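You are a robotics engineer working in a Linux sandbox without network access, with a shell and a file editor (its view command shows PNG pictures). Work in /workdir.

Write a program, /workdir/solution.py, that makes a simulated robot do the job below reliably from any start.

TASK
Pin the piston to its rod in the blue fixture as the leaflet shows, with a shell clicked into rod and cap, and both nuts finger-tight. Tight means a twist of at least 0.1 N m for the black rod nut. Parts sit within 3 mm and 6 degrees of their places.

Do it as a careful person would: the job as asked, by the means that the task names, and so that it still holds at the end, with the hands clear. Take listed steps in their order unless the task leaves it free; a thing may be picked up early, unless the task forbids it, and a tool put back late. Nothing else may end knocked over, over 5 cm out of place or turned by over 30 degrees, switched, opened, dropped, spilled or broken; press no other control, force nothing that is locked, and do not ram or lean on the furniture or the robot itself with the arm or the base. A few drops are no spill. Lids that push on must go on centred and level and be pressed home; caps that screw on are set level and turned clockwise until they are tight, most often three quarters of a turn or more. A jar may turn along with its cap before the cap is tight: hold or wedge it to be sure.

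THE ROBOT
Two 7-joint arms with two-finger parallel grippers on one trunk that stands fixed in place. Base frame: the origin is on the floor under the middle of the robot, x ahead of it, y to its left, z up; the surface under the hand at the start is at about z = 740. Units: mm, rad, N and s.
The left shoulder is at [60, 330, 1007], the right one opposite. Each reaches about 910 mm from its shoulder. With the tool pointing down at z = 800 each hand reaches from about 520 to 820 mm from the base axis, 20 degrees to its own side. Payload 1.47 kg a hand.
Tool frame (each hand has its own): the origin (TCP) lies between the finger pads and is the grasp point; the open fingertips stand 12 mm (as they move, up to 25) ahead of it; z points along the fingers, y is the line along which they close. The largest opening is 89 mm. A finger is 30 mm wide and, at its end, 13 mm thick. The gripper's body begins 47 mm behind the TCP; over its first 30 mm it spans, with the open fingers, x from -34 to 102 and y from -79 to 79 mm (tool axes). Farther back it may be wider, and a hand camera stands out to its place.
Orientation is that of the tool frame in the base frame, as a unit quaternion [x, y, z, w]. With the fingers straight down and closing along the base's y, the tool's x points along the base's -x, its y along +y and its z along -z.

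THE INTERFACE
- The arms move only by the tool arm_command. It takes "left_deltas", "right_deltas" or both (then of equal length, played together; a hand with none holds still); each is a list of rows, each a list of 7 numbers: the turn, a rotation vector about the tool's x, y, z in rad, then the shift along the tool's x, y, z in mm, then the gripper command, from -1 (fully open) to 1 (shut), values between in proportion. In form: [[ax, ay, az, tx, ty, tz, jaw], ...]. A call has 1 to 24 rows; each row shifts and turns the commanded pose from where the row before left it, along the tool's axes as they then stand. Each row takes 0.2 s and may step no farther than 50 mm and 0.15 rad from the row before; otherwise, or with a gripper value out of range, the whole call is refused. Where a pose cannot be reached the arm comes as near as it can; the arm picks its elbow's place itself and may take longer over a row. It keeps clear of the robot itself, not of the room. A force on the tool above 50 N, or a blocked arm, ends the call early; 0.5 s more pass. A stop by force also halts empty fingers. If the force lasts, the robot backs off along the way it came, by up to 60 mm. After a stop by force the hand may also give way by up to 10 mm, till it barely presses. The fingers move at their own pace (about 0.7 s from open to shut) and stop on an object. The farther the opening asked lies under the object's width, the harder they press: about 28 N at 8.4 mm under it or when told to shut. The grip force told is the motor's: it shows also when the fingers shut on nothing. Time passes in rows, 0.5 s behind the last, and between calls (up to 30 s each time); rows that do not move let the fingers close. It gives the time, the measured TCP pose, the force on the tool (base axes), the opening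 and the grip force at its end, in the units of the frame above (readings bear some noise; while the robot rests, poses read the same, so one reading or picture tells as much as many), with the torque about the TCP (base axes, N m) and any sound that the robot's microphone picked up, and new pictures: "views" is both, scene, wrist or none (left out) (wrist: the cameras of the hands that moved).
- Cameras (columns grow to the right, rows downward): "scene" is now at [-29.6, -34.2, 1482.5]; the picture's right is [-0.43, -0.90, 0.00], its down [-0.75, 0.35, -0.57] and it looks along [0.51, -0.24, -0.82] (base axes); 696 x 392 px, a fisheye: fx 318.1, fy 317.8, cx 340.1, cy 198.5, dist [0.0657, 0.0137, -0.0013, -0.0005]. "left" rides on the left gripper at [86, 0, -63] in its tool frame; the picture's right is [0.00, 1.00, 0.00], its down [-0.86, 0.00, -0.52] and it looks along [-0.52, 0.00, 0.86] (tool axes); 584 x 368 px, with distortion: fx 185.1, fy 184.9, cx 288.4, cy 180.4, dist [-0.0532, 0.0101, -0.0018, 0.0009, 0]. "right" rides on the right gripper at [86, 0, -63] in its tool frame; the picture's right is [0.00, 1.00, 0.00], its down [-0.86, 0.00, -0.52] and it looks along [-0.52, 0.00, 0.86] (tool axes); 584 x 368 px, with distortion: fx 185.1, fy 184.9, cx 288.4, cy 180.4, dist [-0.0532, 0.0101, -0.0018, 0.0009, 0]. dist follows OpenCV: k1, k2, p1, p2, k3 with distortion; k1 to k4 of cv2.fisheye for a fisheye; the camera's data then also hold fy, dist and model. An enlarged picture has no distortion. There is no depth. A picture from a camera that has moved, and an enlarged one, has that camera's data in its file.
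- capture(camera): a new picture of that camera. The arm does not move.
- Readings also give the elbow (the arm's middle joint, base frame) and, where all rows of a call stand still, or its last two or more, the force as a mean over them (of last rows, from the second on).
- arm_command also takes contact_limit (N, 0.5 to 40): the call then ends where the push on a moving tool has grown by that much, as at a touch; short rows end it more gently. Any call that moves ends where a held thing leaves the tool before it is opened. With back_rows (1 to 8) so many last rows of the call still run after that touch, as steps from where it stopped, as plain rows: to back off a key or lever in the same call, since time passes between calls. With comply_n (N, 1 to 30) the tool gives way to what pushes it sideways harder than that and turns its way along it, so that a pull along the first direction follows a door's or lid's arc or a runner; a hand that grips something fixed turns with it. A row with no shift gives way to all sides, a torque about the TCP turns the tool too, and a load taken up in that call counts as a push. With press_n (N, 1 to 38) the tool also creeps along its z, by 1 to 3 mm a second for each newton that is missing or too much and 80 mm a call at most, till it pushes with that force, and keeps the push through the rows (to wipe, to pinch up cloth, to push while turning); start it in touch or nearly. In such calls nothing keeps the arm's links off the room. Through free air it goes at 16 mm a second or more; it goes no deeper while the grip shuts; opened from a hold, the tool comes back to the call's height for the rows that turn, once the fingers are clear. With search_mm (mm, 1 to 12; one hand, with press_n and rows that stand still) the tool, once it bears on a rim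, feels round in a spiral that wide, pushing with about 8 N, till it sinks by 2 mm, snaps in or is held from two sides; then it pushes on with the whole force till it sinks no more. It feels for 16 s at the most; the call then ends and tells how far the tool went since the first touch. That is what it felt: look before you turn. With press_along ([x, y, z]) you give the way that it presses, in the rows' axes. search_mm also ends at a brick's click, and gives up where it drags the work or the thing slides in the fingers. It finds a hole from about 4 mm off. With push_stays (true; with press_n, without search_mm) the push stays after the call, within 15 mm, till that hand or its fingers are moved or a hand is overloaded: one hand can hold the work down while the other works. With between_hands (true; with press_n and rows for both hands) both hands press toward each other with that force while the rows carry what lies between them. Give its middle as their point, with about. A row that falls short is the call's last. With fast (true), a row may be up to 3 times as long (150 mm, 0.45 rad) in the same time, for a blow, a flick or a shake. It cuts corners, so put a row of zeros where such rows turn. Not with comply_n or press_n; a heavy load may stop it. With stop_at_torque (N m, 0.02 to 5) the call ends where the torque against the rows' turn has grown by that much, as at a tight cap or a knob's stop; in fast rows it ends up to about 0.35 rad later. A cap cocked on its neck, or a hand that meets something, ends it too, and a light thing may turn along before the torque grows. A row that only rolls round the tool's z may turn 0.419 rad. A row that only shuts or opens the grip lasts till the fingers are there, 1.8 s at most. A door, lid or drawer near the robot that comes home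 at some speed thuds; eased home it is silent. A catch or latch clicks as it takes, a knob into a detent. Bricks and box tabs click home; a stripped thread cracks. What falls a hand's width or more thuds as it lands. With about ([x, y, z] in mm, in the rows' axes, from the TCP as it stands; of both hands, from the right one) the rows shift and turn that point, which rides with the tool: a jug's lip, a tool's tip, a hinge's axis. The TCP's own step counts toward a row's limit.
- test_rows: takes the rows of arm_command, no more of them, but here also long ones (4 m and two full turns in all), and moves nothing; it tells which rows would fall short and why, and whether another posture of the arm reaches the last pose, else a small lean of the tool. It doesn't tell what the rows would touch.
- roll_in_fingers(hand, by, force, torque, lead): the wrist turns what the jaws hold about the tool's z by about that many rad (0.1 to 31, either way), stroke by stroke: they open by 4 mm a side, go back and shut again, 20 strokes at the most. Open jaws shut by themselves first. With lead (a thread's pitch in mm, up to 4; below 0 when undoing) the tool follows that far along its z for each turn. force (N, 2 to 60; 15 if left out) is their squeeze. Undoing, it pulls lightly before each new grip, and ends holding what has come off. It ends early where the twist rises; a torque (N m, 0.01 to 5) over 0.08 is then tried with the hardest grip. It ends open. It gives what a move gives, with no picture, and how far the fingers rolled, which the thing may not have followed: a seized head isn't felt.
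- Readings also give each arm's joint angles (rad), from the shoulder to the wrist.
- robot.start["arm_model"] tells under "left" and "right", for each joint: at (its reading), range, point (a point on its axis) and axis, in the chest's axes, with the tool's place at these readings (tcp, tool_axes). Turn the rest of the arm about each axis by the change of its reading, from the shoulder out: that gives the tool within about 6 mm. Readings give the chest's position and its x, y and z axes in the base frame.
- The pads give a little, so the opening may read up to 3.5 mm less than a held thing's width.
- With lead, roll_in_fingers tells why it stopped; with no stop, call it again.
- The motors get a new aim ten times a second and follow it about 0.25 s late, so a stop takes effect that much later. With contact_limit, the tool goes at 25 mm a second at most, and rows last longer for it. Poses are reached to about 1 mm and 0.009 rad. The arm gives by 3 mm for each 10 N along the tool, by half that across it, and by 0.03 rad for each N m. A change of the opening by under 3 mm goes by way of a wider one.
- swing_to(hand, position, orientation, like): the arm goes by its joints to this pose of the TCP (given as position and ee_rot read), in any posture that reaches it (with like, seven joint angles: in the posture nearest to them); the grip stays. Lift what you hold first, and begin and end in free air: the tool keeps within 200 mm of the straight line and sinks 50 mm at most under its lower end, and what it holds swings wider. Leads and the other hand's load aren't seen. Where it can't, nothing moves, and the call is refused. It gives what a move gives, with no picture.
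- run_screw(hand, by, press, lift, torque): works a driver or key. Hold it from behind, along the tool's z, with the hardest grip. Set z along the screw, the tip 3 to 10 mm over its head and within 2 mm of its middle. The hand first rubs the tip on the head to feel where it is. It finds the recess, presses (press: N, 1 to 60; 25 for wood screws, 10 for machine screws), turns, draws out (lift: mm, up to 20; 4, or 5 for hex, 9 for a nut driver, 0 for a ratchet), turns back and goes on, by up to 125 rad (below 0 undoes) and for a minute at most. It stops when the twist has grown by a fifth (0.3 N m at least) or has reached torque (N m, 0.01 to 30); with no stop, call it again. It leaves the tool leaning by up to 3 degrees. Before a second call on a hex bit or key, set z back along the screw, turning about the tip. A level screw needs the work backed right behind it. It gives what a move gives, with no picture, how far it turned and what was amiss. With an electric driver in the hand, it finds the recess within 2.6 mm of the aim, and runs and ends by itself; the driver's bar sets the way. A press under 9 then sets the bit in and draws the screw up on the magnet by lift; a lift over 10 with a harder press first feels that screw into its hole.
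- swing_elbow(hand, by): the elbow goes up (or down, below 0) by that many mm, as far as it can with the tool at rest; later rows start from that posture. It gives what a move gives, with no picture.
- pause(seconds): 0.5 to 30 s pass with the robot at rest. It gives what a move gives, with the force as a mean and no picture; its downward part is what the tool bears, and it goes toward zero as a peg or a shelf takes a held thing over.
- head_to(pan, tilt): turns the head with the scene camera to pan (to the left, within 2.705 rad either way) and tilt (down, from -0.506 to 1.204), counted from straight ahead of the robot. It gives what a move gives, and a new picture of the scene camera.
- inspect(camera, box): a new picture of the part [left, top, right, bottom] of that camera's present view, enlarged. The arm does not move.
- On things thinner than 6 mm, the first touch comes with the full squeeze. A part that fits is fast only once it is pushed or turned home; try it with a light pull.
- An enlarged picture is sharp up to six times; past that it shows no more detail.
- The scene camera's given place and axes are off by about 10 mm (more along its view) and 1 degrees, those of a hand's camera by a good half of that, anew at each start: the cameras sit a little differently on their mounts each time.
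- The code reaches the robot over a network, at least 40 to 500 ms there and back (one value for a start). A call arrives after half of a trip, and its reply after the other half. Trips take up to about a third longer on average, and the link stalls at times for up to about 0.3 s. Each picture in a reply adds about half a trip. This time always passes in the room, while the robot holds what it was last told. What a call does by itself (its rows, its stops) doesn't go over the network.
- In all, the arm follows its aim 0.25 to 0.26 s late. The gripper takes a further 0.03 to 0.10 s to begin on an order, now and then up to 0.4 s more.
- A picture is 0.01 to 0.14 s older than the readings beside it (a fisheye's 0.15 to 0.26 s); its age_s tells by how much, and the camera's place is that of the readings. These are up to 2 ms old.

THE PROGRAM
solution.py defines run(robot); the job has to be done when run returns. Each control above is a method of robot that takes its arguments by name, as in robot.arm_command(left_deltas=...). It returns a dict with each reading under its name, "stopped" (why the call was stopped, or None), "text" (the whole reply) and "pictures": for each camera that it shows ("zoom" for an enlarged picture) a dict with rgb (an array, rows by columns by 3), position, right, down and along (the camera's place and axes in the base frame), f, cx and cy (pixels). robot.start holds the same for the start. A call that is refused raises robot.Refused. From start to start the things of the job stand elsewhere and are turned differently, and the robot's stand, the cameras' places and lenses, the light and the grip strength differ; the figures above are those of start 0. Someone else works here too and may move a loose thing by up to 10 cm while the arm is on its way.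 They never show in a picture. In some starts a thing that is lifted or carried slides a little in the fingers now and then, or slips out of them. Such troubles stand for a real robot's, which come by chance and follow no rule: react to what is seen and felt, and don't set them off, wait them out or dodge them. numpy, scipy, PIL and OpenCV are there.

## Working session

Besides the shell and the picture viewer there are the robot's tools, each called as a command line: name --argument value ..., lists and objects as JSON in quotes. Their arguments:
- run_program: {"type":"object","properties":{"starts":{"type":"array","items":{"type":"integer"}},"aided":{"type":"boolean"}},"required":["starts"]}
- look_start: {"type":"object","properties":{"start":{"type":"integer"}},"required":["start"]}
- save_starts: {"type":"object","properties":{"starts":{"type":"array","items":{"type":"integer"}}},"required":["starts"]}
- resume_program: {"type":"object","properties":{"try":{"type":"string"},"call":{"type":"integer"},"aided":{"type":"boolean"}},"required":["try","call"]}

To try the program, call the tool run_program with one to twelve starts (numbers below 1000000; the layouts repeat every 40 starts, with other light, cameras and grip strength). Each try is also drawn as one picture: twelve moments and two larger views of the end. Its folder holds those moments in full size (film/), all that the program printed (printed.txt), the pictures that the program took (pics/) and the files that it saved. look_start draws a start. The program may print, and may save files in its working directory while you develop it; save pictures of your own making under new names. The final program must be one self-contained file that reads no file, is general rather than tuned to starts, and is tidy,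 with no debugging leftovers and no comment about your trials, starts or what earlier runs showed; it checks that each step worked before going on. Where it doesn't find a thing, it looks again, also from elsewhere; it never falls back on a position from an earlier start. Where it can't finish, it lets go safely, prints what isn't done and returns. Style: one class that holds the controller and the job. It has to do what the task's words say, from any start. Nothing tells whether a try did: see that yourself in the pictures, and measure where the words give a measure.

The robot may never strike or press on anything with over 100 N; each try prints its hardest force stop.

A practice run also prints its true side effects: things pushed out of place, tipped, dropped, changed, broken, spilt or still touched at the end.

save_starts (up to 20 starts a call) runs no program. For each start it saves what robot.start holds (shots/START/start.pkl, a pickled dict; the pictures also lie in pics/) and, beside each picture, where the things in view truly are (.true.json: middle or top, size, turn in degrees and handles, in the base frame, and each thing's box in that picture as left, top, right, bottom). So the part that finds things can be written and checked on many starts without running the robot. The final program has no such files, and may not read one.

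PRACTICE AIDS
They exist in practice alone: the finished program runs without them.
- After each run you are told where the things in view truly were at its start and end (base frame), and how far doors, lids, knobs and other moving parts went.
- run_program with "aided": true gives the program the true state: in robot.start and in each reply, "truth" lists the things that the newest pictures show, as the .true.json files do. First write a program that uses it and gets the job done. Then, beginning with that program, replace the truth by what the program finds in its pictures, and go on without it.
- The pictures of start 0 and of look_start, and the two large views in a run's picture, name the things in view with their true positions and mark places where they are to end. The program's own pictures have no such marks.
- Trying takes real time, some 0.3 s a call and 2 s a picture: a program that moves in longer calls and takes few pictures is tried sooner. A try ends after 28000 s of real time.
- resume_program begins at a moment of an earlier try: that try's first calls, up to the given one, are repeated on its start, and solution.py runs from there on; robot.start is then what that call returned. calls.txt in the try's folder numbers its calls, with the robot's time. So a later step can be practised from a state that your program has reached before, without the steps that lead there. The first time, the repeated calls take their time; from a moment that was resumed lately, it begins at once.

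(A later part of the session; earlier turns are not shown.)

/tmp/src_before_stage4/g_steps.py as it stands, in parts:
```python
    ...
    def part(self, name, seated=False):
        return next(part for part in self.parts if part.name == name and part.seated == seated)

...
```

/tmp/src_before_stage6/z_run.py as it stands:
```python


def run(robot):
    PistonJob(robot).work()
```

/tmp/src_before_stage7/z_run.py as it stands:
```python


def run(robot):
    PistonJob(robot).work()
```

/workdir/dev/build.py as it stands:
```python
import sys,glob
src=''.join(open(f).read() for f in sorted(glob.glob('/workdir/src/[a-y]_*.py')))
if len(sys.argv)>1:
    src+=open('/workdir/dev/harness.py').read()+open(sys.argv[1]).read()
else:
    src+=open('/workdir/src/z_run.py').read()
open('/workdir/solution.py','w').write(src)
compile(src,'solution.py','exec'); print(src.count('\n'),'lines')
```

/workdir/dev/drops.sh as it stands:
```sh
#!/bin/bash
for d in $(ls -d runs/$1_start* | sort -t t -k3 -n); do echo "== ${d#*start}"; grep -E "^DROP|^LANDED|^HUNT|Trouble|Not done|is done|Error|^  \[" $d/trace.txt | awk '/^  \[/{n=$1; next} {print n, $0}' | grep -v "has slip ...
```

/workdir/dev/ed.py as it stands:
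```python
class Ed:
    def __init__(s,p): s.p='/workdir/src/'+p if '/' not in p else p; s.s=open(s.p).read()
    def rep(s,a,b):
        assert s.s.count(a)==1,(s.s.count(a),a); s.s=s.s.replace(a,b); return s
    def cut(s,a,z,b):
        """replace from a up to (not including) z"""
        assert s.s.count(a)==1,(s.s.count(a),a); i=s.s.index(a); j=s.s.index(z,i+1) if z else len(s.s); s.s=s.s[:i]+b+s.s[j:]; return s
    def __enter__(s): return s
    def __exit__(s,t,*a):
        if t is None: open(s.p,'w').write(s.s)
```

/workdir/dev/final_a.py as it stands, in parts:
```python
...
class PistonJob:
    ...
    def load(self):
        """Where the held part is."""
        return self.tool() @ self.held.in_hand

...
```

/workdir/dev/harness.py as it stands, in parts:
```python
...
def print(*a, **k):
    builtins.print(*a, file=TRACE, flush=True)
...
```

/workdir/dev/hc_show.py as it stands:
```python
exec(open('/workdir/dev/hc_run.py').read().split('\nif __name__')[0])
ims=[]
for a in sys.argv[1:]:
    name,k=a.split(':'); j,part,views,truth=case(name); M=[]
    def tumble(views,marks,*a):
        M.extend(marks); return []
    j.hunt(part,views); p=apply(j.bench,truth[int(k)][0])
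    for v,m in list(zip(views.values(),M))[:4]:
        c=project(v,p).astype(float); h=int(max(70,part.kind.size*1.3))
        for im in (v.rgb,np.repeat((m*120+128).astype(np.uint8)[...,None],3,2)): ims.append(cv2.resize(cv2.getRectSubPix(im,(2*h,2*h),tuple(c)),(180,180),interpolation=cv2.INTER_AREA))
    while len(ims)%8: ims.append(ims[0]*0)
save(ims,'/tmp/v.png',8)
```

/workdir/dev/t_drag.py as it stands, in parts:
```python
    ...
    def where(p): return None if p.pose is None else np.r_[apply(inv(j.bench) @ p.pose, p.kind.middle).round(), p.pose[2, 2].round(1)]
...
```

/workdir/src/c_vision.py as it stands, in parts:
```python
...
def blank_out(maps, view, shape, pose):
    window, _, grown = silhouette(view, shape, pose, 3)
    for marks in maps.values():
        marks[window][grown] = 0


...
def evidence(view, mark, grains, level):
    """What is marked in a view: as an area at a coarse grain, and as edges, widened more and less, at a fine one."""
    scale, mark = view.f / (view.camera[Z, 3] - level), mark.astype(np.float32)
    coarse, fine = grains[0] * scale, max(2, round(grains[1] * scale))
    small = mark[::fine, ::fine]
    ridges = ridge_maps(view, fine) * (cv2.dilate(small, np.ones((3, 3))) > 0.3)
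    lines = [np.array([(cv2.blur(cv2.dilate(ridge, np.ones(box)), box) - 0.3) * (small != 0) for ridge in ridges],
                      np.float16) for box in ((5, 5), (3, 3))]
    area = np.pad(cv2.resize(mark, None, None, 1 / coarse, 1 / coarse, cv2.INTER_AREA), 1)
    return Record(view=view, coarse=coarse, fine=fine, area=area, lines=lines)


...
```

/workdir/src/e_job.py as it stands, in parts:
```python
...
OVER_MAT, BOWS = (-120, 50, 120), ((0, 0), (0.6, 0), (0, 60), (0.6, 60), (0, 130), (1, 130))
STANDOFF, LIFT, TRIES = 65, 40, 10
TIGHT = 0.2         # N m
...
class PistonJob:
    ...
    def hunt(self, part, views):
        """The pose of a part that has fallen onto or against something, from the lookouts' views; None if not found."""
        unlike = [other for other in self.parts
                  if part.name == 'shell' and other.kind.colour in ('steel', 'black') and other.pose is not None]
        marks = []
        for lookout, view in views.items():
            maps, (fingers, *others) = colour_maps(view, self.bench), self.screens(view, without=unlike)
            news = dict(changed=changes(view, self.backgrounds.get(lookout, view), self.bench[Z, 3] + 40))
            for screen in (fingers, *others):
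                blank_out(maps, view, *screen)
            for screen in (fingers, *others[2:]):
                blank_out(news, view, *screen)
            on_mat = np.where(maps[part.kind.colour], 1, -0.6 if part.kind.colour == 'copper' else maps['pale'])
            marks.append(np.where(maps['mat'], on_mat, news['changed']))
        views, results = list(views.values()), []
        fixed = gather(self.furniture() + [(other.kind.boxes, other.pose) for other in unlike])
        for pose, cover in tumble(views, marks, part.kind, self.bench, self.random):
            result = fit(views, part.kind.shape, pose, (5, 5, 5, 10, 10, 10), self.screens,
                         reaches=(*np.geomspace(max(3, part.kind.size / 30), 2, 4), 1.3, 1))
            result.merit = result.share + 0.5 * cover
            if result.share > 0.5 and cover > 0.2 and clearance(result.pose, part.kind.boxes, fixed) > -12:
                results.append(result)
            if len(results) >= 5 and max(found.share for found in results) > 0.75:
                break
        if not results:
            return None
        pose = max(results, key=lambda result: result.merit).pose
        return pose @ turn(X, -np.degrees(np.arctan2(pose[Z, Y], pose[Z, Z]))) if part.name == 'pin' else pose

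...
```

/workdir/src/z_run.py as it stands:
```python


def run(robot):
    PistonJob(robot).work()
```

```bash
cd /workdir && python3 - <<'E'
exec(open('/workdir/dev/ed.py').read())
with Ed('c_vision.py') as e:
    e.rep('''    lines = [np.array([(cv2.blur(cv2.dilate(ridge, np.ones(box)), box) - 0.3) * (small != 0) for ridge in ridges],
                      np.float16) for box in ((5, 5), (3, 3))]
''','''    boxes = [(2 * round(times * grains[1] * scale / fine) + 1,) * 2 for times in (2, 1)]
    lines = [np.array([(cv2.blur(cv2.dilate(ridge, np.ones(box)), box) - 0.3) * (small != 0) for ridge in ridges],
                      np.float16) for box in boxes]
''')
E
export OMP_NUM_THREADS=1; timeout 500 python3 dev/hc_run.py 1,2,3 034_27_889 034_27_948 035_15 038_101| cut -c1-100; python3 -c "
import pickle,numpy as np;D=pickle.load(open('dev/hc/034_14_298_4.pkl','rb'));print([(n,None if T is None else (np.linalg.inv(D['bench'])@T)[:3,3].round().tolist(),p) for n,T,p in D['parts']])"; grep -n "^DROP\|^LANDED\|^HUNT\|Trouble\|survey" runs/034_start14/trace.txt | cut -c1-200 | sed -n 4,14p;  python3 dev/hc_show.py 034_14_298_4:0 034_14_298_4:1
```

```text
034_27_889_6       nut     59s ok  err 0.7 share 0.74 z [-0.77  0.63 -0.06]
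034_27_889_6       nut     59s ok  err 0.7 share 0.73 z [ 0.76 -0.65 -0.06]
034_27_889_6       nut     58s ok  err 0.6 share 0.74 z [-0.17 -0.98 -0.06]
034_27_948_6       nut     57s ok  err 1.1 share 0.73 z [ 0.78 -0.62 -0.06]
034_27_948_6       nut     57s ok  err 1.0 share 0.73 z [-0.18 -0.98 -0.06]
034_27_948_6       nut     57s ok  err 1.1 share 0.74 z [-0.93 -0.37 -0.06]
035_15_605_6       nut     25s ok  err 1.3 share 0.76 z [-0.99 -0.14  0.  ]
035_15_605_6       nut     66s ok  err 1.2 share 0.75 z [ 0.67 -0.74  0.01]
035_15_605_6       nut     61s ok  err 2.6 share 0.55 z [-0.59  0.79 -0.15]
038_101_274_6      nut     63s ok  err 2.0 share 0.69 z [ 0.04 -0.03  1.  ]
038_101_274_6      nut     62s ok  err 2.0 share 0.68 z [ 0.   -0.05  1.  ]
038_101_274_6      nut     60s ok  err 1.9 share 0.69 z [ 0.   -0.04  1.  ]
[(0, [0.0, 0.0, 4.0], 'at the stop'), (1, [0.0, 0.0, 154.0], 'on the arms'), (2, [-164.0, 7.0, 28.0], None), (3, [-24.0, 0.0, 31.0], 'in the bore'), (4, None, None), (5, [-211.0, 169.0, 22.0], None), (6, [-190.0, 250.0, 0.0], None), (7, [-76.0, 57.0, 0.0], None)]
98:Trouble: the shell has slipped.
108:>> survey piston[  -3. -184.   25.] rod[-49. 156.  10.] cap[-164.    7.   14.] pin[-140. -100.   28.] shell[-127.   -8.   11.] shell[-211.  169.   11.] nut[-190.  250.    5.] nut[-76.  57.   5.]
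109:LANDED shell [([-211.0, 169.0, 11.0], -80.0, 0), ([-129.0, -9.0, 11.0], -66.0, 0)]
148:>> survey piston[ -35. -140.   25.] rod[-49. 156.  10.] cap[-164.    8.   14.] pin[-140.  -99.   28.] shell[-128.   -8.   11.] shell[-211.  169.   11.] nut[-191.  251.    5.] nut[-76.  57.   5.]
210:>> survey rod[-49. 156.  10.] cap[-164.    8.   14.] pin[-140.  -99.   28.] shell[-127.   -8.   11.] shell[-211.  169.   11.] nut[-190.  251.    5.] nut[-76.  57.   5.]
273:>> survey cap[-164.    7.   14.] pin[-140. -100.   28.] shell[-128.   -8.   11.] shell[-211.  169.   11.] nut[-190.  250.    5.] nut[-76.  57.   5.]
308:DROP pin [-88.69  -3.65  65.16  -0.08  -0.11  -0.01]
311:Trouble: the pin has slipped.
351:HUNT shell (array([  5., -16.,  14.]), array([-30., -12., 176.])) 31s
352:>> survey cap[-164.    7.   14.] shell[  5. -16.  14.] shell[-211.  169.   11.] nut[-190.  250.    5.] nut[-76.  57.   5.]
353:LANDED pin [([-123.0, -5.0, 12.0], -84.0, 87)]
```

View /tmp/v.png

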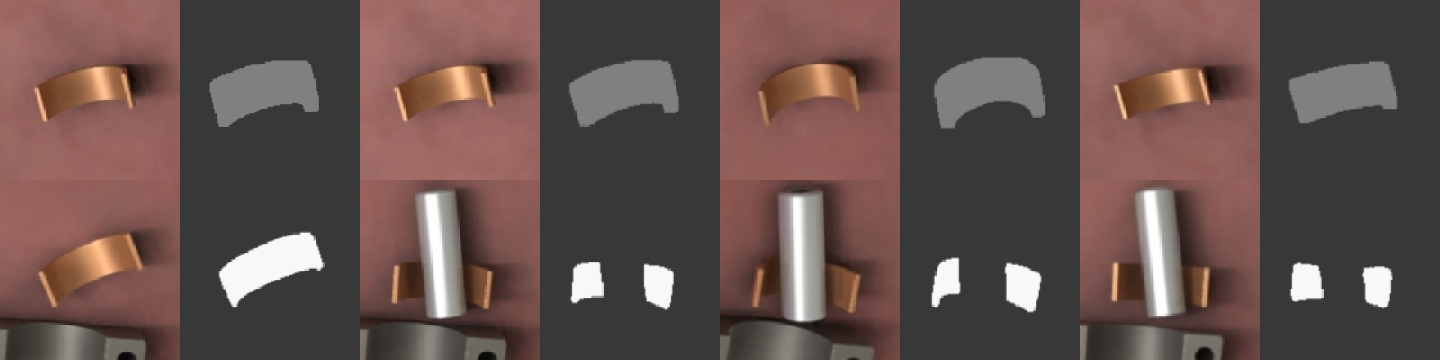

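```bash
cd /workdir && python3 - <<'E'
exec(open('/workdir/dev/ed.py').read())
with Ed('e_job.py') as e:
    e.rep('''            for screen in (fingers, *others):
                blank_out(maps, view, *screen)
            for screen in (fingers, *others[2:]):
                blank_out(news, view, *screen)
            on_mat = np.where(maps[part.kind.colour], 1, -0.6 if part.kind.colour == 'copper' else maps['pale'])
            marks.append(np.where(maps['mat'], on_mat, news['changed']))
''','''            if part.name == 'shell':
                maps['pale'][:] = news['changed'][maps['mat'] & ~maps['copper']] = -0.6
            for screen in (fingers, *others):
                blank_out(maps, view, *screen)
            for screen in (fingers, *others[2:]):
                blank_out(news, view, *screen)
            marks.append(np.where(maps['mat'], np.where(maps[part.kind.colour], 1, maps['pale']), news['changed']))
''')
    e.rep("STANDOFF, LIFT, TRIES = 65, 40, 10","STANDOFF, LIFT, TRIES = 65, 40, 16")
E
export OMP_NUM_THREADS=1; timeout 500 python3 dev/hc_run.py 1,2 034_14 038_110 040| cut -c1-100; cat dev/t_drop.py
```

```text
034_14_298_4       shell   56s BAD err 7.6 share 0.62 z [-0.    0.02  1.  ]
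034_14_298_4       shell   52s BAD err 7.6 share 0.62 z [-0.01  0.01  1.  ]
038_110_222_4      shell   14s ok  err 2.5 share 0.92 z [-0.98  0.1   0.18]
038_110_222_4      shell   14s ok  err 2.5 share 0.92 z [-0.98  0.1   0.18]
040_130_754_2      cap     15s ok  err 2.5 share 0.83 z [-0.97 -0.19 -0.13]
040_130_754_2      cap     14s ok  err 2.4 share 0.83 z [-0.97 -0.19 -0.14]
TRIES = 9
class Stress(Dev):
    fuse = None; P = 0.45
    def __init__(self, robot):
        super().__init__(robot); self.dice = np.random.default_rng(int(time.time() * 1e3) % 2**31); self.seen = {}
    def grasp(self, part, grip):
        super().grasp(part, grip)
        self.fuse = self.dice.uniform(0.3, 13) if self.dice.random() < dict(nut=0.55, shell=0.45).get(part.name, 0.33) else None
    def tidy_up(self):
        super().tidy_up()
        self.lost = getattr(self, 'lost', 0) + 1 if any(p.pose is None for p in self.parts) else 0
        if self.lost >= 3: raise KeyboardInterrupt('lost for good')
    def release(self):
        self.fuse = None; super().release()
    def call(self, control, **a):
        rows = a.get('right_deltas'); drop = False
        if self.held and self.fuse is not None and 'contact_limit' not in a and 'press_n' not in a and control in ('arm_command', 'swing_to'):
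            cost = 1.0 if rows is None else 0.2 * len(rows) + 0.5
            if self.fuse < cost:
                drop = True
                if rows: a['right_deltas'] = rows[:max(1, int(self.fuse / 0.2))]
            self.fuse -= cost
        r = super().call(control, **a)
        if drop:
            self.fuse = None; print('DROP', self.held.name, d6(inv(self.bench) @ self.load()))
            super().call('arm_command', right_deltas=[[0, 0, 0, 0, 0, 0, max(-1, 1 - (self.grip.width + 25) / 44.5)]])
            r = super().call('arm_command', right_deltas=[[0, 0, 0, 0, 0, 0, 1]]); self.dropped = self.held.name
        if control == 'inspect':
            for t in r.get('truth') or []:
                if t['name'] in TRUE_NAMES: self.seen[TRUE_NAMES[t['name']], tuple(np.round(np.array(t['centre']) / 3))] = t
        return r
    def survey(self):
        self.seen = {}; r = super().survey()
        if getattr(self, 'dropped', None):
            print('LANDED', self.dropped, [(apply(inv(self.bench), t['centre']).round().tolist(), t['yaw'], t['tilt']) for (n, _), t in self.seen.items() if n == self.dropped]); self.dropped = None
        return r
def run(robot):
    j = Stress(robot); t0 = time.time()
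    try: j.work()
    except BaseException as e:
        print(traceback.format_exc()); tell(repr(e))
    j.dump(); print('wall', time.time() - t0, 'cpu', time.process_time())
```

```bash
cd /workdir && sed -i '1d' dev/t_drop.py && python3 dev/build.py dev/t_drop.py && df -h /workdir | tail -1 && free -m | head -2
```

```text
2465 lines
/dev/vda        252G  7.9G   74G  10% /
               total        used        free      shared  buff/cache   available
Mem:            3987         381        3354          13         498        3605
```

run_program --starts '[130,136,137,138,139,140,141,142,143,144]' --aided true

```text
start 130: the program ran to its end; ended at 1489 s after 766 calls; force stops 0; side effects: none; picture: runs/041_start130/film.png
truly, at the start (base frame, mm): piston middle [527.0, -210.0, 765.0], turned 86.0 degrees; connecting rod middle [727.0, -109.0, 750.0], turned -88.0 degrees; piston pin middle [560.0, -372.0, 767.0], turned -90.0 degrees; rod cap middle [519.0, -113.0, 754.0], turned -73.0 degrees; bearing shell middle [450.0, -109.0, 750.0], turned -89.0 degrees; bearing shell middle [478.0, -299.0, 750.0], turned -70.0 degrees; black rod nut middle [497.0, -373.0, 745.0], turned 146.0 degrees; black rod nut middle [670.0, -361.0, 745.0], turned 89.0 degrees; air line plug middle [450.0, 28.0, 746.0], turned 90.0 degrees; air line plug middle [490.0, 28.0, 746.0], turned 90.0 degrees
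truly, at the end (base frame, mm): piston middle [700.0, -272.0, 769.0], turned 89.0 degrees; connecting rod middle [700.0, -272.0, 847.0], turned -91.0 degrees; piston pin middle [699.0, -272.0, 771.0], turned 89.0 degrees; rod cap middle [701.0, -273.0, 908.0], turned 89.0 degrees; bearing shell middle [701.0, -273.0, 904.0], turned 90.0 degrees; bearing shell middle [700.0, -272.0, 883.0], turned -91.0 degrees; black rod nut middle [700.0, -240.0, 926.0], turned 133.0 degrees; black rod nut middle [699.0, -304.0, 926.0], turned -108.0 degrees; piston and rod leaflet middle [929.0, -242.0, 953.0], turned -91.0 degrees; valve bridge middle [565.0, 530.0, 748.0], turned -86.0 degrees; air line plug middle [570.0, 28.0, 746.0], turned 90.0 degrees; air line plug middle [530.0, 28.0, 746.0], turned 90.0 degrees; air line plug middle [610.0, 28.0, 746.0], turned 90.0 degrees; valve bridge middle [565.0, 580.0, 748.0], turned -94.0 degrees; air line plug middle [490.0, 28.0, 746.0], turned 90.0 degrees

start 136: the program ran to its end; ended at 1408 s after 859 calls; force stops 0; side effects: none; picture: runs/041_start136/film.png
truly, at the start (base frame, mm): piston middle [315.0, -410.0, 765.0], turned -108.0 degrees; connecting rod middle [520.0, -93.0, 750.0], turned -69.0 degrees; piston pin middle [410.0, -371.0, 767.0], turned -90.0 degrees; rod cap middle [411.0, -258.0, 754.0], turned -124.0 degrees; bearing shell middle [378.0, -69.0, 750.0], turned -101.0 degrees; bearing shell middle [298.0, -306.0, 750.0], turned -118.0 degrees; black rod nut middle [488.0, -413.0, 745.0], turned 66.0 degrees; black rod nut middle [316.0, -191.0, 745.0], turned 128.0 degrees; air line plug middle [300.0, 28.0, 746.0], turned 90.0 degrees; air line plug middle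 [340.0, 28.0, 746.0], turned 90.0 degrees; air line plug middle [380.0, 28.0, 746.0], turned 90.0 degrees; air line plug middle [420.0, 28.0, 746.0], turned 90.0 degrees; air line plug middle [460.0, 28.0, 746.0], turned 90.0 degrees
truly, at the end (base frame, mm): piston middle [550.0, -272.0, 769.0], turned -90.0 degrees; connecting rod middle [550.0, -272.0, 847.0], turned -91.0 degrees; piston pin middle [551.0, -272.0, 771.0], turned 90.0 degrees; rod cap middle [550.0, -273.0, 908.0], turned 89.0 degrees; bearing shell middle [550.0, -272.0, 883.0], turned -91.0 degrees; bearing shell middle [550.0, -273.0, 904.0], turned 89.0 degrees; black rod nut middle [550.0, -304.0, 926.0], turned -52.0 degrees; black rod nut middle [551.0, -240.0, 926.0], turned -51.0 degrees; valve bridge middle [415.0, 530.0, 748.0], turned -86.0 degrees; piston and rod leaflet middle [774.0, -245.0, 953.0], turned -92.0 degrees; valve bridge middle [415.0, 580.0, 748.0], turned -94.0 degrees; rocker shaft middle [565.0, 510.0, 753.0], turned -90.0 degrees; air line plug middle [420.0, 28.0, 746.0], turned 90.0 degrees; black valve spring middle [385.0, 662.0, 761.0], turned 60.0 degrees; air line plug middle [380.0, 28.0, 746.0], turned 90.0 degrees; air line plug middle [460.0, 28.0, 746.0], turned 90.0 degrees

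start 137: the program ran to its end; ended at 1746 s after 1014 calls; force stops 0; side effects: none; picture: runs/041_start137/film.png
truly, at the start (base frame, mm): piston middle [512.0, -259.0, 765.0], turned -168.0 degrees; connecting rod middle [594.0, -97.0, 750.0], turned -88.0 degrees; piston pin middle [510.0, -371.0, 767.0], turned -90.0 degrees; rod cap middle [412.0, -269.0, 754.0], turned -109.0 degrees; bearing shell middle [424.0, -107.0, 750.0], turned -70.0 degrees; bearing shell middle [432.0, -169.0, 750.0], turned -81.0 degrees; black rod nut middle [699.0, -384.0, 745.0], turned 110.0 degrees; black rod nut middle [547.0, -417.0, 745.0], turned 151.0 degrees; air line plug middle [400.0, 28.0, 746.0], turned 90.0 degrees; air line plug middle [440.0, 28.0, 746.0], turned 90.0 degrees; air line plug middle [480.0, 28.0, 746.0], turned 90.0 degrees; air line plug middle [520.0, 28.0, 746.0], turned 90.0 degrees; air line plug middle [560.0, 28.0, 746.0], turned 90.0 degrees
truly, at the end (base frame, mm): piston middle [650.0, -272.0, 769.0], turned -91.0 degrees; connecting rod middle [650.0, -272.0, 847.0], turned -91.0 degrees; piston pin middle [651.0, -272.0, 772.0], turned 89.0 degrees; rod cap middle [650.0, -272.0, 908.0], turned -91.0 degrees; bearing shell middle [650.0, -272.0, 904.0], turned -91.0 degrees; bearing shell middle [650.0, -272.0, 883.0], turned -91.0 degrees; black rod nut middle [650.0, -304.0, 926.0], turned -121.0 degrees; black rod nut middle [651.0, -240.0, 926.0], turned -8.0 degrees; piston and rod leaflet middle [880.0, -270.0, 953.0], turned -90.0 degrees; valve bridge middle [515.0, 530.0, 748.0], turned -86.0 degrees; valve bridge middle [515.0, 580.0, 748.0], turned -94.0 degrees; air line plug middle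 [520.0, 28.0, 746.0], turned 90.0 degrees; air line plug middle [480.0, 28.0, 746.0], turned 90.0 degrees; air line plug middle [560.0, 28.0, 746.0], turned 90.0 degrees; air line plug middle [440.0, 28.0, 746.0], turned 90.0 degrees

start 138: the program ran to its end; ended at 1403 s after 800 calls; force stops 0; side effects: none; picture: runs/041_start138/film.png
truly, at the start (base frame, mm): piston middle [512.0, -283.0, 765.0], turned 159.0 degrees; connecting rod middle [651.0, -113.0, 750.0], turned -75.0 degrees; piston pin middle [510.0, -371.0, 767.0], turned -90.0 degrees; rod cap middle [654.0, -387.0, 754.0], turned 29.0 degrees; bearing shell middle [470.0, -162.0, 750.0], turned -106.0 degrees; bearing shell middle [397.0, -99.0, 750.0], turned -74.0 degrees; black rod nut middle [569.0, -211.0, 745.0], turned -1.0 degrees; black rod nut middle [630.0, -8.0, 745.0], turned 98.0 degrees; air line plug middle [400.0, 28.0, 746.0], turned 90.0 degrees; air line plug middle [440.0, 28.0, 746.0], turned 90.0 degrees; air line plug middle [480.0, 28.0, 746.0], turned 90.0 degrees; air line plug middle [520.0, 28.0, 746.0], turned 90.0 degrees; air line plug middle [560.0, 28.0, 746.0], turned 90.0 degrees
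truly, at the end (base frame, mm): piston middle [650.0, -272.0, 769.0], turned -90.0 degrees; connecting rod middle [650.0, -272.0, 847.0], turned -91.0 degrees; piston pin middle [651.0, -272.0, 771.0], turned 90.0 degrees; rod cap middle [651.0, -272.0, 908.0], turned -91.0 degrees; bearing shell middle [651.0, -272.0, 904.0], turned 89.0 degrees; bearing shell middle [650.0, -272.0, 883.0], turned -91.0 degrees; black rod nut middle [651.0, -240.0, 926.0], turned -162.0 degrees; black rod nut middle [650.0, -304.0, 926.0], turned -173.0 degrees; piston and rod leaflet middle [884.0, -266.0, 953.0], turned -91.0 degrees; valve bridge middle [515.0, 530.0, 748.0], turned -86.0 degrees; valve bridge middle [515.0, 580.0, 748.0], turned -94.0 degrees; air line plug middle [520.0, 28.0, 746.0], turned 90.0 degrees; air line plug middle [480.0, 28.0, 746.0], turned 90.0 degrees; air line plug middle [560.0, 28.0, 746.0], turned 90.0 degrees; air line plug middle [440.0, 28.0, 746.0], turned 90.0 degrees

start 139: the program ran to its end; ended at 2687 s after 1319 calls; force stops 0; side effects: none; picture: runs/041_start139/film.png
truly, at the start (base frame, mm): piston middle [408.0, -509.0, 765.0], turned -120.0 degrees; connecting rod middle [633.0, -177.0, 750.0], turned -78.0 degrees; piston pin middle [510.0, -472.0, 767.0], turned -90.0 degrees; rod cap middle [473.0, -145.0, 754.0], turned -148.0 degrees; bearing shell middle [499.0, -226.0, 750.0], turned -89.0 degrees; bearing shell middle [386.0, -274.0, 750.0], turned -98.0 degrees; black rod nut middle [581.0, -306.0, 745.0], turned -45.0 degrees; black rod nut middle [380.0, -197.0, 745.0], turned -33.0 degrees; air line plug middle [400.0, -72.0, 746.0], turned 90.0 degrees; air line plug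 middle [440.0, -72.0, 746.0], turned 90.0 degrees; air line plug middle [480.0, -72.0, 746.0], turned 90.0 degrees; air line plug middle [520.0, -72.0, 746.0], turned 90.0 degrees; air line plug middle [560.0, -72.0, 746.0], turned 90.0 degrees
truly, at the end (base frame, mm): piston middle [650.0, -372.0, 769.0], turned -90.0 degrees; connecting rod middle [650.0, -373.0, 847.0], turned -91.0 degrees; piston pin middle [651.0, -373.0, 772.0], turned -90.0 degrees; rod cap middle [650.0, -374.0, 908.0], turned 89.0 degrees; bearing shell middle [650.0, -373.0, 883.0], turned -90.0 degrees; bearing shell middle [650.0, -374.0, 904.0], turned 89.0 degrees; black rod nut middle [680.0, -383.0, 791.0], turned 32.0 degrees; black rod nut middle [650.0, -341.0, 926.0], turned -50.0 degrees; valve bridge middle [515.0, 430.0, 748.0], turned -86.0 degrees; valve bridge middle [515.0, 480.0, 748.0], turned -94.0 degrees; black valve spring middle [485.0, 562.0, 761.0], turned 60.0 degrees; piston and rod leaflet middle [887.0, -359.0, 953.0], turned -89.0 degrees; black valve spring middle [485.0, 619.0, 761.0], turned 10.0 degrees; air line plug middle [520.0, -72.0, 746.0], turned 90.0 degrees; air line plug middle [560.0, -72.0, 746.0], turned 90.0 degrees; air line plug middle [480.0, -72.0, 746.0], turned 90.0 degrees
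gave up lambda7

start 140: the program ran to its end; ended at 1398 s after 839 calls; force stops 0; side effects: none; picture: runs/041_start140/film.png
truly, at the start (base frame, mm): piston middle [507.0, -236.0, 765.0], turned -75.0 degrees; connecting rod middle [677.0, -76.0, 750.0], turned -107.0 degrees; piston pin middle [510.0, -371.0, 767.0], turned -90.0 degrees; rod cap middle [455.0, -102.0, 754.0], turned -109.0 degrees; bearing shell middle [391.0, -44.0, 750.0], turned -72.0 degrees; bearing shell middle [416.0, -193.0, 750.0], turned -58.0 degrees; black rod nut middle [665.0, 21.0, 745.0], turned -175.0 degrees; black rod nut middle [715.0, -197.0, 745.0], turned 82.0 degrees; air line plug middle [480.0, 28.0, 746.0], turned 90.0 degrees; air line plug middle [520.0, 28.0, 746.0], turned 90.0 degrees; air line plug middle [440.0, 28.0, 746.0], turned 90.0 degrees; air line plug middle [560.0, 28.0, 746.0], turned 90.0 degrees; air line plug middle [400.0, 28.0, 746.0], turned 90.0 degrees
truly, at the end (base frame, mm): piston middle [650.0, -272.0, 769.0], turned -90.0 degrees; connecting rod middle [650.0, -273.0, 847.0], turned -91.0 degrees; piston pin middle [651.0, -272.0, 772.0], turned -91.0 degrees; rod cap middle [649.0, -272.0, 908.0], turned -91.0 degrees; bearing shell middle [650.0, -273.0, 883.0], turned 90.0 degrees; bearing shell middle [649.0, -272.0, 904.0], turned -91.0 degrees; black rod nut middle [650.0, -305.0, 926.0], turned -9.0 degrees; black rod nut middle [650.0, -241.0, 926.0], turned 10.0 degrees; piston and rod leaflet middle [878.0, -256.0, 953.0], turned -89.0 degrees; valve bridge middle [515.0, 530.0, 748.0], turned -86.0 degrees; valve bridge middle [515.0, 580.0, 748.0], turned -94.0 degrees; air line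 plug middle [520.0, 28.0, 746.0], turned 90.0 degrees; air line plug middle [480.0, 28.0, 746.0], turned 90.0 degrees; air line plug middle [560.0, 28.0, 746.0], turned 90.0 degrees; air line plug middle [440.0, 28.0, 746.0], turned 90.0 degrees

start 141: the program ran to its end; ended at 1989 s after 926 calls; force stops 0; side effects: none; picture: runs/041_start141/film.png
truly, at the start (base frame, mm): piston middle [397.0, -296.0, 765.0], turned 39.0 degrees; connecting rod middle [493.0, -102.0, 750.0], turned -88.0 degrees; piston pin middle [410.0, -371.0, 767.0], turned -90.0 degrees; rod cap middle [471.0, -182.0, 754.0], turned -178.0 degrees; bearing shell middle [350.0, -204.0, 750.0], turned -79.0 degrees; bearing shell middle [293.0, -262.0, 750.0], turned -113.0 degrees; black rod nut middle [479.0, -388.0, 745.0], turned -91.0 degrees; black rod nut middle [305.0, -122.0, 745.0], turned -23.0 degrees; air line plug middle [460.0, 28.0, 746.0], turned 90.0 degrees; air line plug middle [420.0, 28.0, 746.0], turned 90.0 degrees; air line plug middle [380.0, 28.0, 746.0], turned 90.0 degrees; air line plug middle [340.0, 28.0, 746.0], turned 90.0 degrees; air line plug middle [300.0, 28.0, 746.0], turned 90.0 degrees; air line chart middle [777.0, 197.0, 953.0], turned -90.0 degrees; piston and rod leaflet middle [783.0, -249.0, 953.0], turned -88.0 degrees
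truly, at the end (base frame, mm): piston middle [550.0, -272.0, 769.0], turned 90.0 degrees; connecting rod middle [550.0, -271.0, 847.0], turned -91.0 degrees; piston pin middle [549.0, -272.0, 772.0], turned 90.0 degrees; rod cap middle [550.0, -271.0, 908.0], turned 89.0 degrees; bearing shell middle [550.0, -271.0, 883.0], turned 89.0 degrees; bearing shell middle [550.0, -271.0, 904.0], turned -92.0 degrees; black rod nut middle [550.0, -303.0, 926.0], turned -35.0 degrees; black rod nut middle [551.0, -239.0, 926.0], turned -11.0 degrees; valve bridge middle [415.0, 530.0, 748.0], turned -86.0 degrees; piston and rod leaflet middle [783.0, -249.0, 953.0], turned -88.0 degrees; valve bridge middle [415.0, 580.0, 748.0], turned -94.0 degrees; rocker shaft middle [565.0, 510.0, 753.0], turned -90.0 degrees; air line plug middle [420.0, 28.0, 746.0], turned 90.0 degrees; air line plug middle [380.0, 28.0, 746.0], turned 90.0 degrees; air line plug middle [460.0, 28.0, 746.0], turned 90.0 degrees; black valve spring middle [385.0, 662.0, 761.0], turned 60.0 degrees

start 142: the program ran to its end; ended at 1930 s after 938 calls; force stops 0; side effects: none; picture: runs/041_start142/film.png
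truly, at the start (base frame, mm): piston middle [438.0, -270.0, 765.0], turned 36.0 degrees; connecting rod middle [504.0, -114.0, 750.0], turned -100.0 degrees; piston pin middle [460.0, -372.0, 767.0], turned -90.0 degrees; rod cap middle [577.0, 2.0, 754.0], turned 35.0 degrees; bearing shell middle [325.0, -164.0, 750.0], turned -90.0 degrees; bearing shell middle [376.0, -157.0, 750.0], turned -80.0 degrees; black rod nut middle [613.0, -197.0, 745.0], turned 112.0 degrees; black rod nut middle [363.0, -393.0, 745.0], turned 144.0 degrees; air line plug middle [510.0, 28.0, 746.0], turned 90.0 degrees; air line plug middle [470.0, 28.0, 746.0], turned 90.0 degrees; air line plug middle [430.0, 28.0, 746.0], turned 90.0 degrees; air line plug middle [390.0, 28.0, 746.0], turned 90.0 degrees; air line plug middle [350.0, 28.0, 746.0], turned 90.0 degrees; air line chart middle [827.0, 197.0, 953.0], turned -90.0 degrees; piston and rod leaflet middle [828.0, -257.0, 953.0], turned -92.0 degrees
truly, at the end (base frame, mm): piston middle [600.0, -272.0, 769.0], turned 90.0 degrees; connecting rod middle [600.0, -271.0, 847.0], turned -91.0 degrees; piston pin middle [601.0, -272.0, 772.0], turned 90.0 degrees; rod cap middle [600.0, -271.0, 908.0], turned -91.0 degrees; bearing shell middle [600.0, -271.0, 904.0], turned 90.0 degrees; bearing shell middle [600.0, -271.0, 883.0], turned -91.0 degrees; black rod nut middle [600.0, -303.0, 926.0], turned 10.0 degrees; black rod nut middle [601.0, -239.0, 926.0], turned -115.0 degrees; valve bridge middle [465.0, 530.0, 748.0], turned -86.0 degrees; piston and rod leaflet middle [828.0, -257.0, 953.0], turned -92.0 degrees; valve bridge middle [465.0, 580.0, 748.0], turned -94.0 degrees; air line plug middle [470.0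, 28.0, 746.0], turned 90.0 degrees; air line plug middle [510.0, 28.0, 746.0], turned 90.0 degrees; air line plug middle [430.0, 28.0, 746.0], turned 90.0 degrees; air line plug middle [390.0, 28.0, 746.0], turned 90.0 degrees; black valve spring middle [435.0, 662.0, 761.0], turned 60.0 degrees

start 143: the program ran to its end; ended at 1013 s after 546 calls; force stops 0; side effects: none; picture: runs/041_start143/film.png
truly, at the start (base frame, mm): piston middle [445.0, -484.0, 765.0], turned -92.0 degrees; connecting rod middle [648.0, -169.0, 750.0], turned -88.0 degrees; piston pin middle [510.0, -421.0, 767.0], turned -90.0 degrees; rod cap middle [498.0, -220.0, 754.0], turned 111.0 degrees; bearing shell middle [397.0, -91.0, 750.0], turned -96.0 degrees; bearing shell middle [445.0, -273.0, 750.0], turned -85.0 degrees; black rod nut middle [413.0, -152.0, 745.0], turned -150.0 degrees; black rod nut middle [386.0, -417.0, 745.0], turned -157.0 degrees; air line plug middle [480.0, -22.0, 746.0], turned 90.0 degrees; air line plug middle [440.0, -22.0, 746.0], turned 90.0 degrees; air line plug middle [520.0, -22.0, 746.0], turned 90.0 degrees; air line plug middle [400.0, -22.0, 746.0], turned 90.0 degrees; air line plug middle [560.0, -22.0, 746.0], turned 90.0 degrees
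truly, at the end (base frame, mm): piston middle [650.0, -322.0, 769.0], turned -90.0 degrees; connecting rod middle [650.0, -322.0, 847.0], turned -91.0 degrees; piston pin middle [651.0, -322.0, 771.0], turned 90.0 degrees; rod cap middle [651.0, -322.0, 908.0], turned -91.0 degrees; bearing shell middle [651.0, -322.0, 904.0], turned 89.0 degrees; bearing shell middle [650.0, -322.0, 883.0], turned -91.0 degrees; black rod nut middle [650.0, -354.0, 926.0], turned 128.0 degrees; black rod nut middle [651.0, -290.0, 926.0], turned -171.0 degrees; valve bridge middle [515.0, 480.0, 748.0], turned -86.0 degrees; piston and rod leaflet middle [877.0, -306.0, 953.0], turned -90.0 degrees; valve bridge middle [515.0, 530.0, 748.0], turned -94.0 degrees; black valve spring middle [485.0, 612.0, 761.0], turned 60.0 degrees; air line plug middle [520.0, -22.0, 746.0], turned 90.0 degrees; air line plug middle [560.0, -22.0, 746.0], turned 90.0 degrees; air line plug middle [480.0, -22.0, 746.0], turned 90.0 degrees; air line plug middle [440.0, -22.0, 746.0], turned 90.0 degrees

start 144: the program ran to its end; ended at 1548 s after 852 calls; force stops 0; side effects: none; picture: runs/041_start144/film.png
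truly, at the start (base frame, mm): piston middle [325.0, -389.0, 765.0], turned 175.0 degrees; connecting rod middle [496.0, -76.0, 750.0], turned -94.0 degrees; piston pin middle [410.0, -371.0, 767.0], turned -90.0 degrees; rod cap middle [370.0, -201.0, 754.0], turned -125.0 degrees; bearing shell middle [317.0, -51.0, 750.0], turned -106.0 degrees; bearing shell middle [422.0, -319.0, 750.0], turned -61.0 degrees; black rod nut middle [451.0, -212.0, 745.0], turned -110.0 degrees; black rod nut middle [625.0, -136.0, 745.0], turned -72.0 degrees; air line plug middle [460.0, 28.0, 746.0], turned 90.0 degrees; air line plug middle [420.0, 28.0, 746.0], turned 90.0 degrees; air line plug middle [380.0, 28.0, 746.0], turned 90.0 degrees; air line plug middle [340.0, 28.0, 746.0], turned 90.0 degrees; air line plug middle [300.0, 28.0, 746.0], turned 90.0 degrees; piston and rod leaflet middle [775.0, -246.0, 953.0], turned -88.0 degrees; air line chart middle [777.0, 197.0, 953.0], turned -90.0 degrees
truly, at the end (base frame, mm): piston middle [550.0, -272.0, 769.0], turned -90.0 degrees; connecting rod middle [550.0, -273.0, 847.0], turned -89.0 degrees; piston pin middle [551.0, -272.0, 772.0], turned 91.0 degrees; rod cap middle [370.0, -201.0, 754.0], turned -125.0 degrees; bearing shell middle [317.0, -51.0, 750.0], turned -106.0 degrees; bearing shell middle [545.0, -273.0, 883.0], turned -90.0 degrees; black rod nut middle [451.0, -212.0, 745.0], turned -110.0 degrees; black rod nut middle [625.0, -136.0, 745.0], turned -72.0 degrees; valve bridge middle [415.0, 530.0, 748.0], turned -86.0 degrees; piston and rod leaflet middle [775.0, -246.0, 953.0], turned -88.0 degrees; valve bridge middle [415.0, 580.0, 748.0], turned -94.0 degrees; rocker shaft middle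 [565.0, 510.0, 753.0], turned -90.0 degrees; air line plug middle [420.0, 28.0, 746.0], turned 90.0 degrees; air line plug middle [380.0, 28.0, 746.0], turned 90.0 degrees; black valve spring middle [385.0, 662.0, 761.0], turned 60.0 degrees; air line plug middle [460.0, 28.0, 746.0], turned 90.0 degrees
gave up line_rod3
```

```bash
cd /workdir; grep -c ^DROP runs/041_start*/trace.txt | tr '\n' ' '; grep -h "^wall" runs/041_start*/trace.txt | cut -c1-12 | tr '\n' ' '; bash dev/drops.sh 041 | grep -v "DROP\|LANDED" | cut -c1-110 | awk '/^==/{c=0} c++<14'
```

```text
runs/041_start130/trace.txt:1 runs/041_start136/trace.txt:2 runs/041_start137/trace.txt:4 runs/041_start138/trace.txt:7 runs/041_start139/trace.txt:3 runs/041_start140/trace.txt:4 runs/041_start141/trace.txt:5 runs/041_start142/trace.txt:2 runs/041_start143/trace.txt:0 runs/041_start144/trace.txt:1 wall 1554.06 wall 1581.17 wall 2097.55 wall 1588.88 wall 4436.31 wall 1559.78 wall 1979.60 wall 2075.68 wall 1185.33 wall 3003.44 == 130
[766] The job is done.
== 136
[119] arm would come too close to something.
[252] rod does not go down between the bosses.
[547] fingers missed the shell.
[857] The job is done.
== 137
[427] cap is not where it should be.
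[621] nut is not where it should be.
[762] HUNT nut (array([-126., -69., 9.]), array([ -50., -162., 49.])) 13s
x2 [979] left nut is not tight.
[1014] The job is done.
== 138
[196] HUNT rod (array([-36., 84., 28.]), array([92., 15., 94.])) 15s
[453] fingers missed the shell.
[800] The job is done.
== 139
[119] piston has slid in the fingers.
[265] rod does not go down between the bosses.
[444] shell is not where it should be.
[829] nut is not where it was set.
[871] HUNT nut (array([-20., -34., 4.]), array([ -35., -102., -80.])) 64s
[871] nut cannot be gripped as it must be.
[911] HUNT nut (array([-19., -34., 4.]), array([-78., 86., 87.])) 53s
[911] nut cannot be gripped as it must be.
[953] HUNT nut (array([-20., -35., 3.]), array([-97., -19., 3.])) 60s
[953] nut cannot be gripped as it must be.
[995] HUNT nut (array([-21., -35., 4.]), array([ 2., -123., -104.])) 62s
[995] nut cannot be gripped as it must be.
[1035] HUNT nut (array([-21., -36., 4.]), array([-85., -58., -25.])) 55s
== 140
[554] cap is not where it should be.
[839] The job is done.
== 141
[290] pin is not where it was set.
[926] The job is done.
== 142
[415] shell is not where it should be.
[552] shell is not where it was set.
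[890] fingers met something on their way to the left nut.
[917] left nut is not tight.
[938] The job is done.
== 143
[546] The job is done.
== 144
x2 [368] fingers met something on their way to the shell.
[462] shell has not clicked into the rod.
[484] shell is not where it was set.
[520] HUNT shell (array([ -5., -2., 142.]), array([ -1., 3., 180.])) 58s
[520] shell cannot be gripped as it must be.
[550] HUNT shell (array([ -5., -2., 142.]), array([-2., -0., -0.])) 60s
[550] shell cannot be gripped as it must be.
[580] HUNT shell (array([ -5., -2., 142.]), array([-2., -1., -0.])) 53s
[580] shell cannot be gripped as it must be.
[610] HUNT shell (array([ -4., -2., 142.]), array([ 1., -3., -180.])) 56s
[610] shell cannot be gripped as it must be.
[640] HUNT shell (array([ -5., -2., 142.]), array([-1., -1., -0.])) 62s
[640] shell cannot be gripped as it must be.
```

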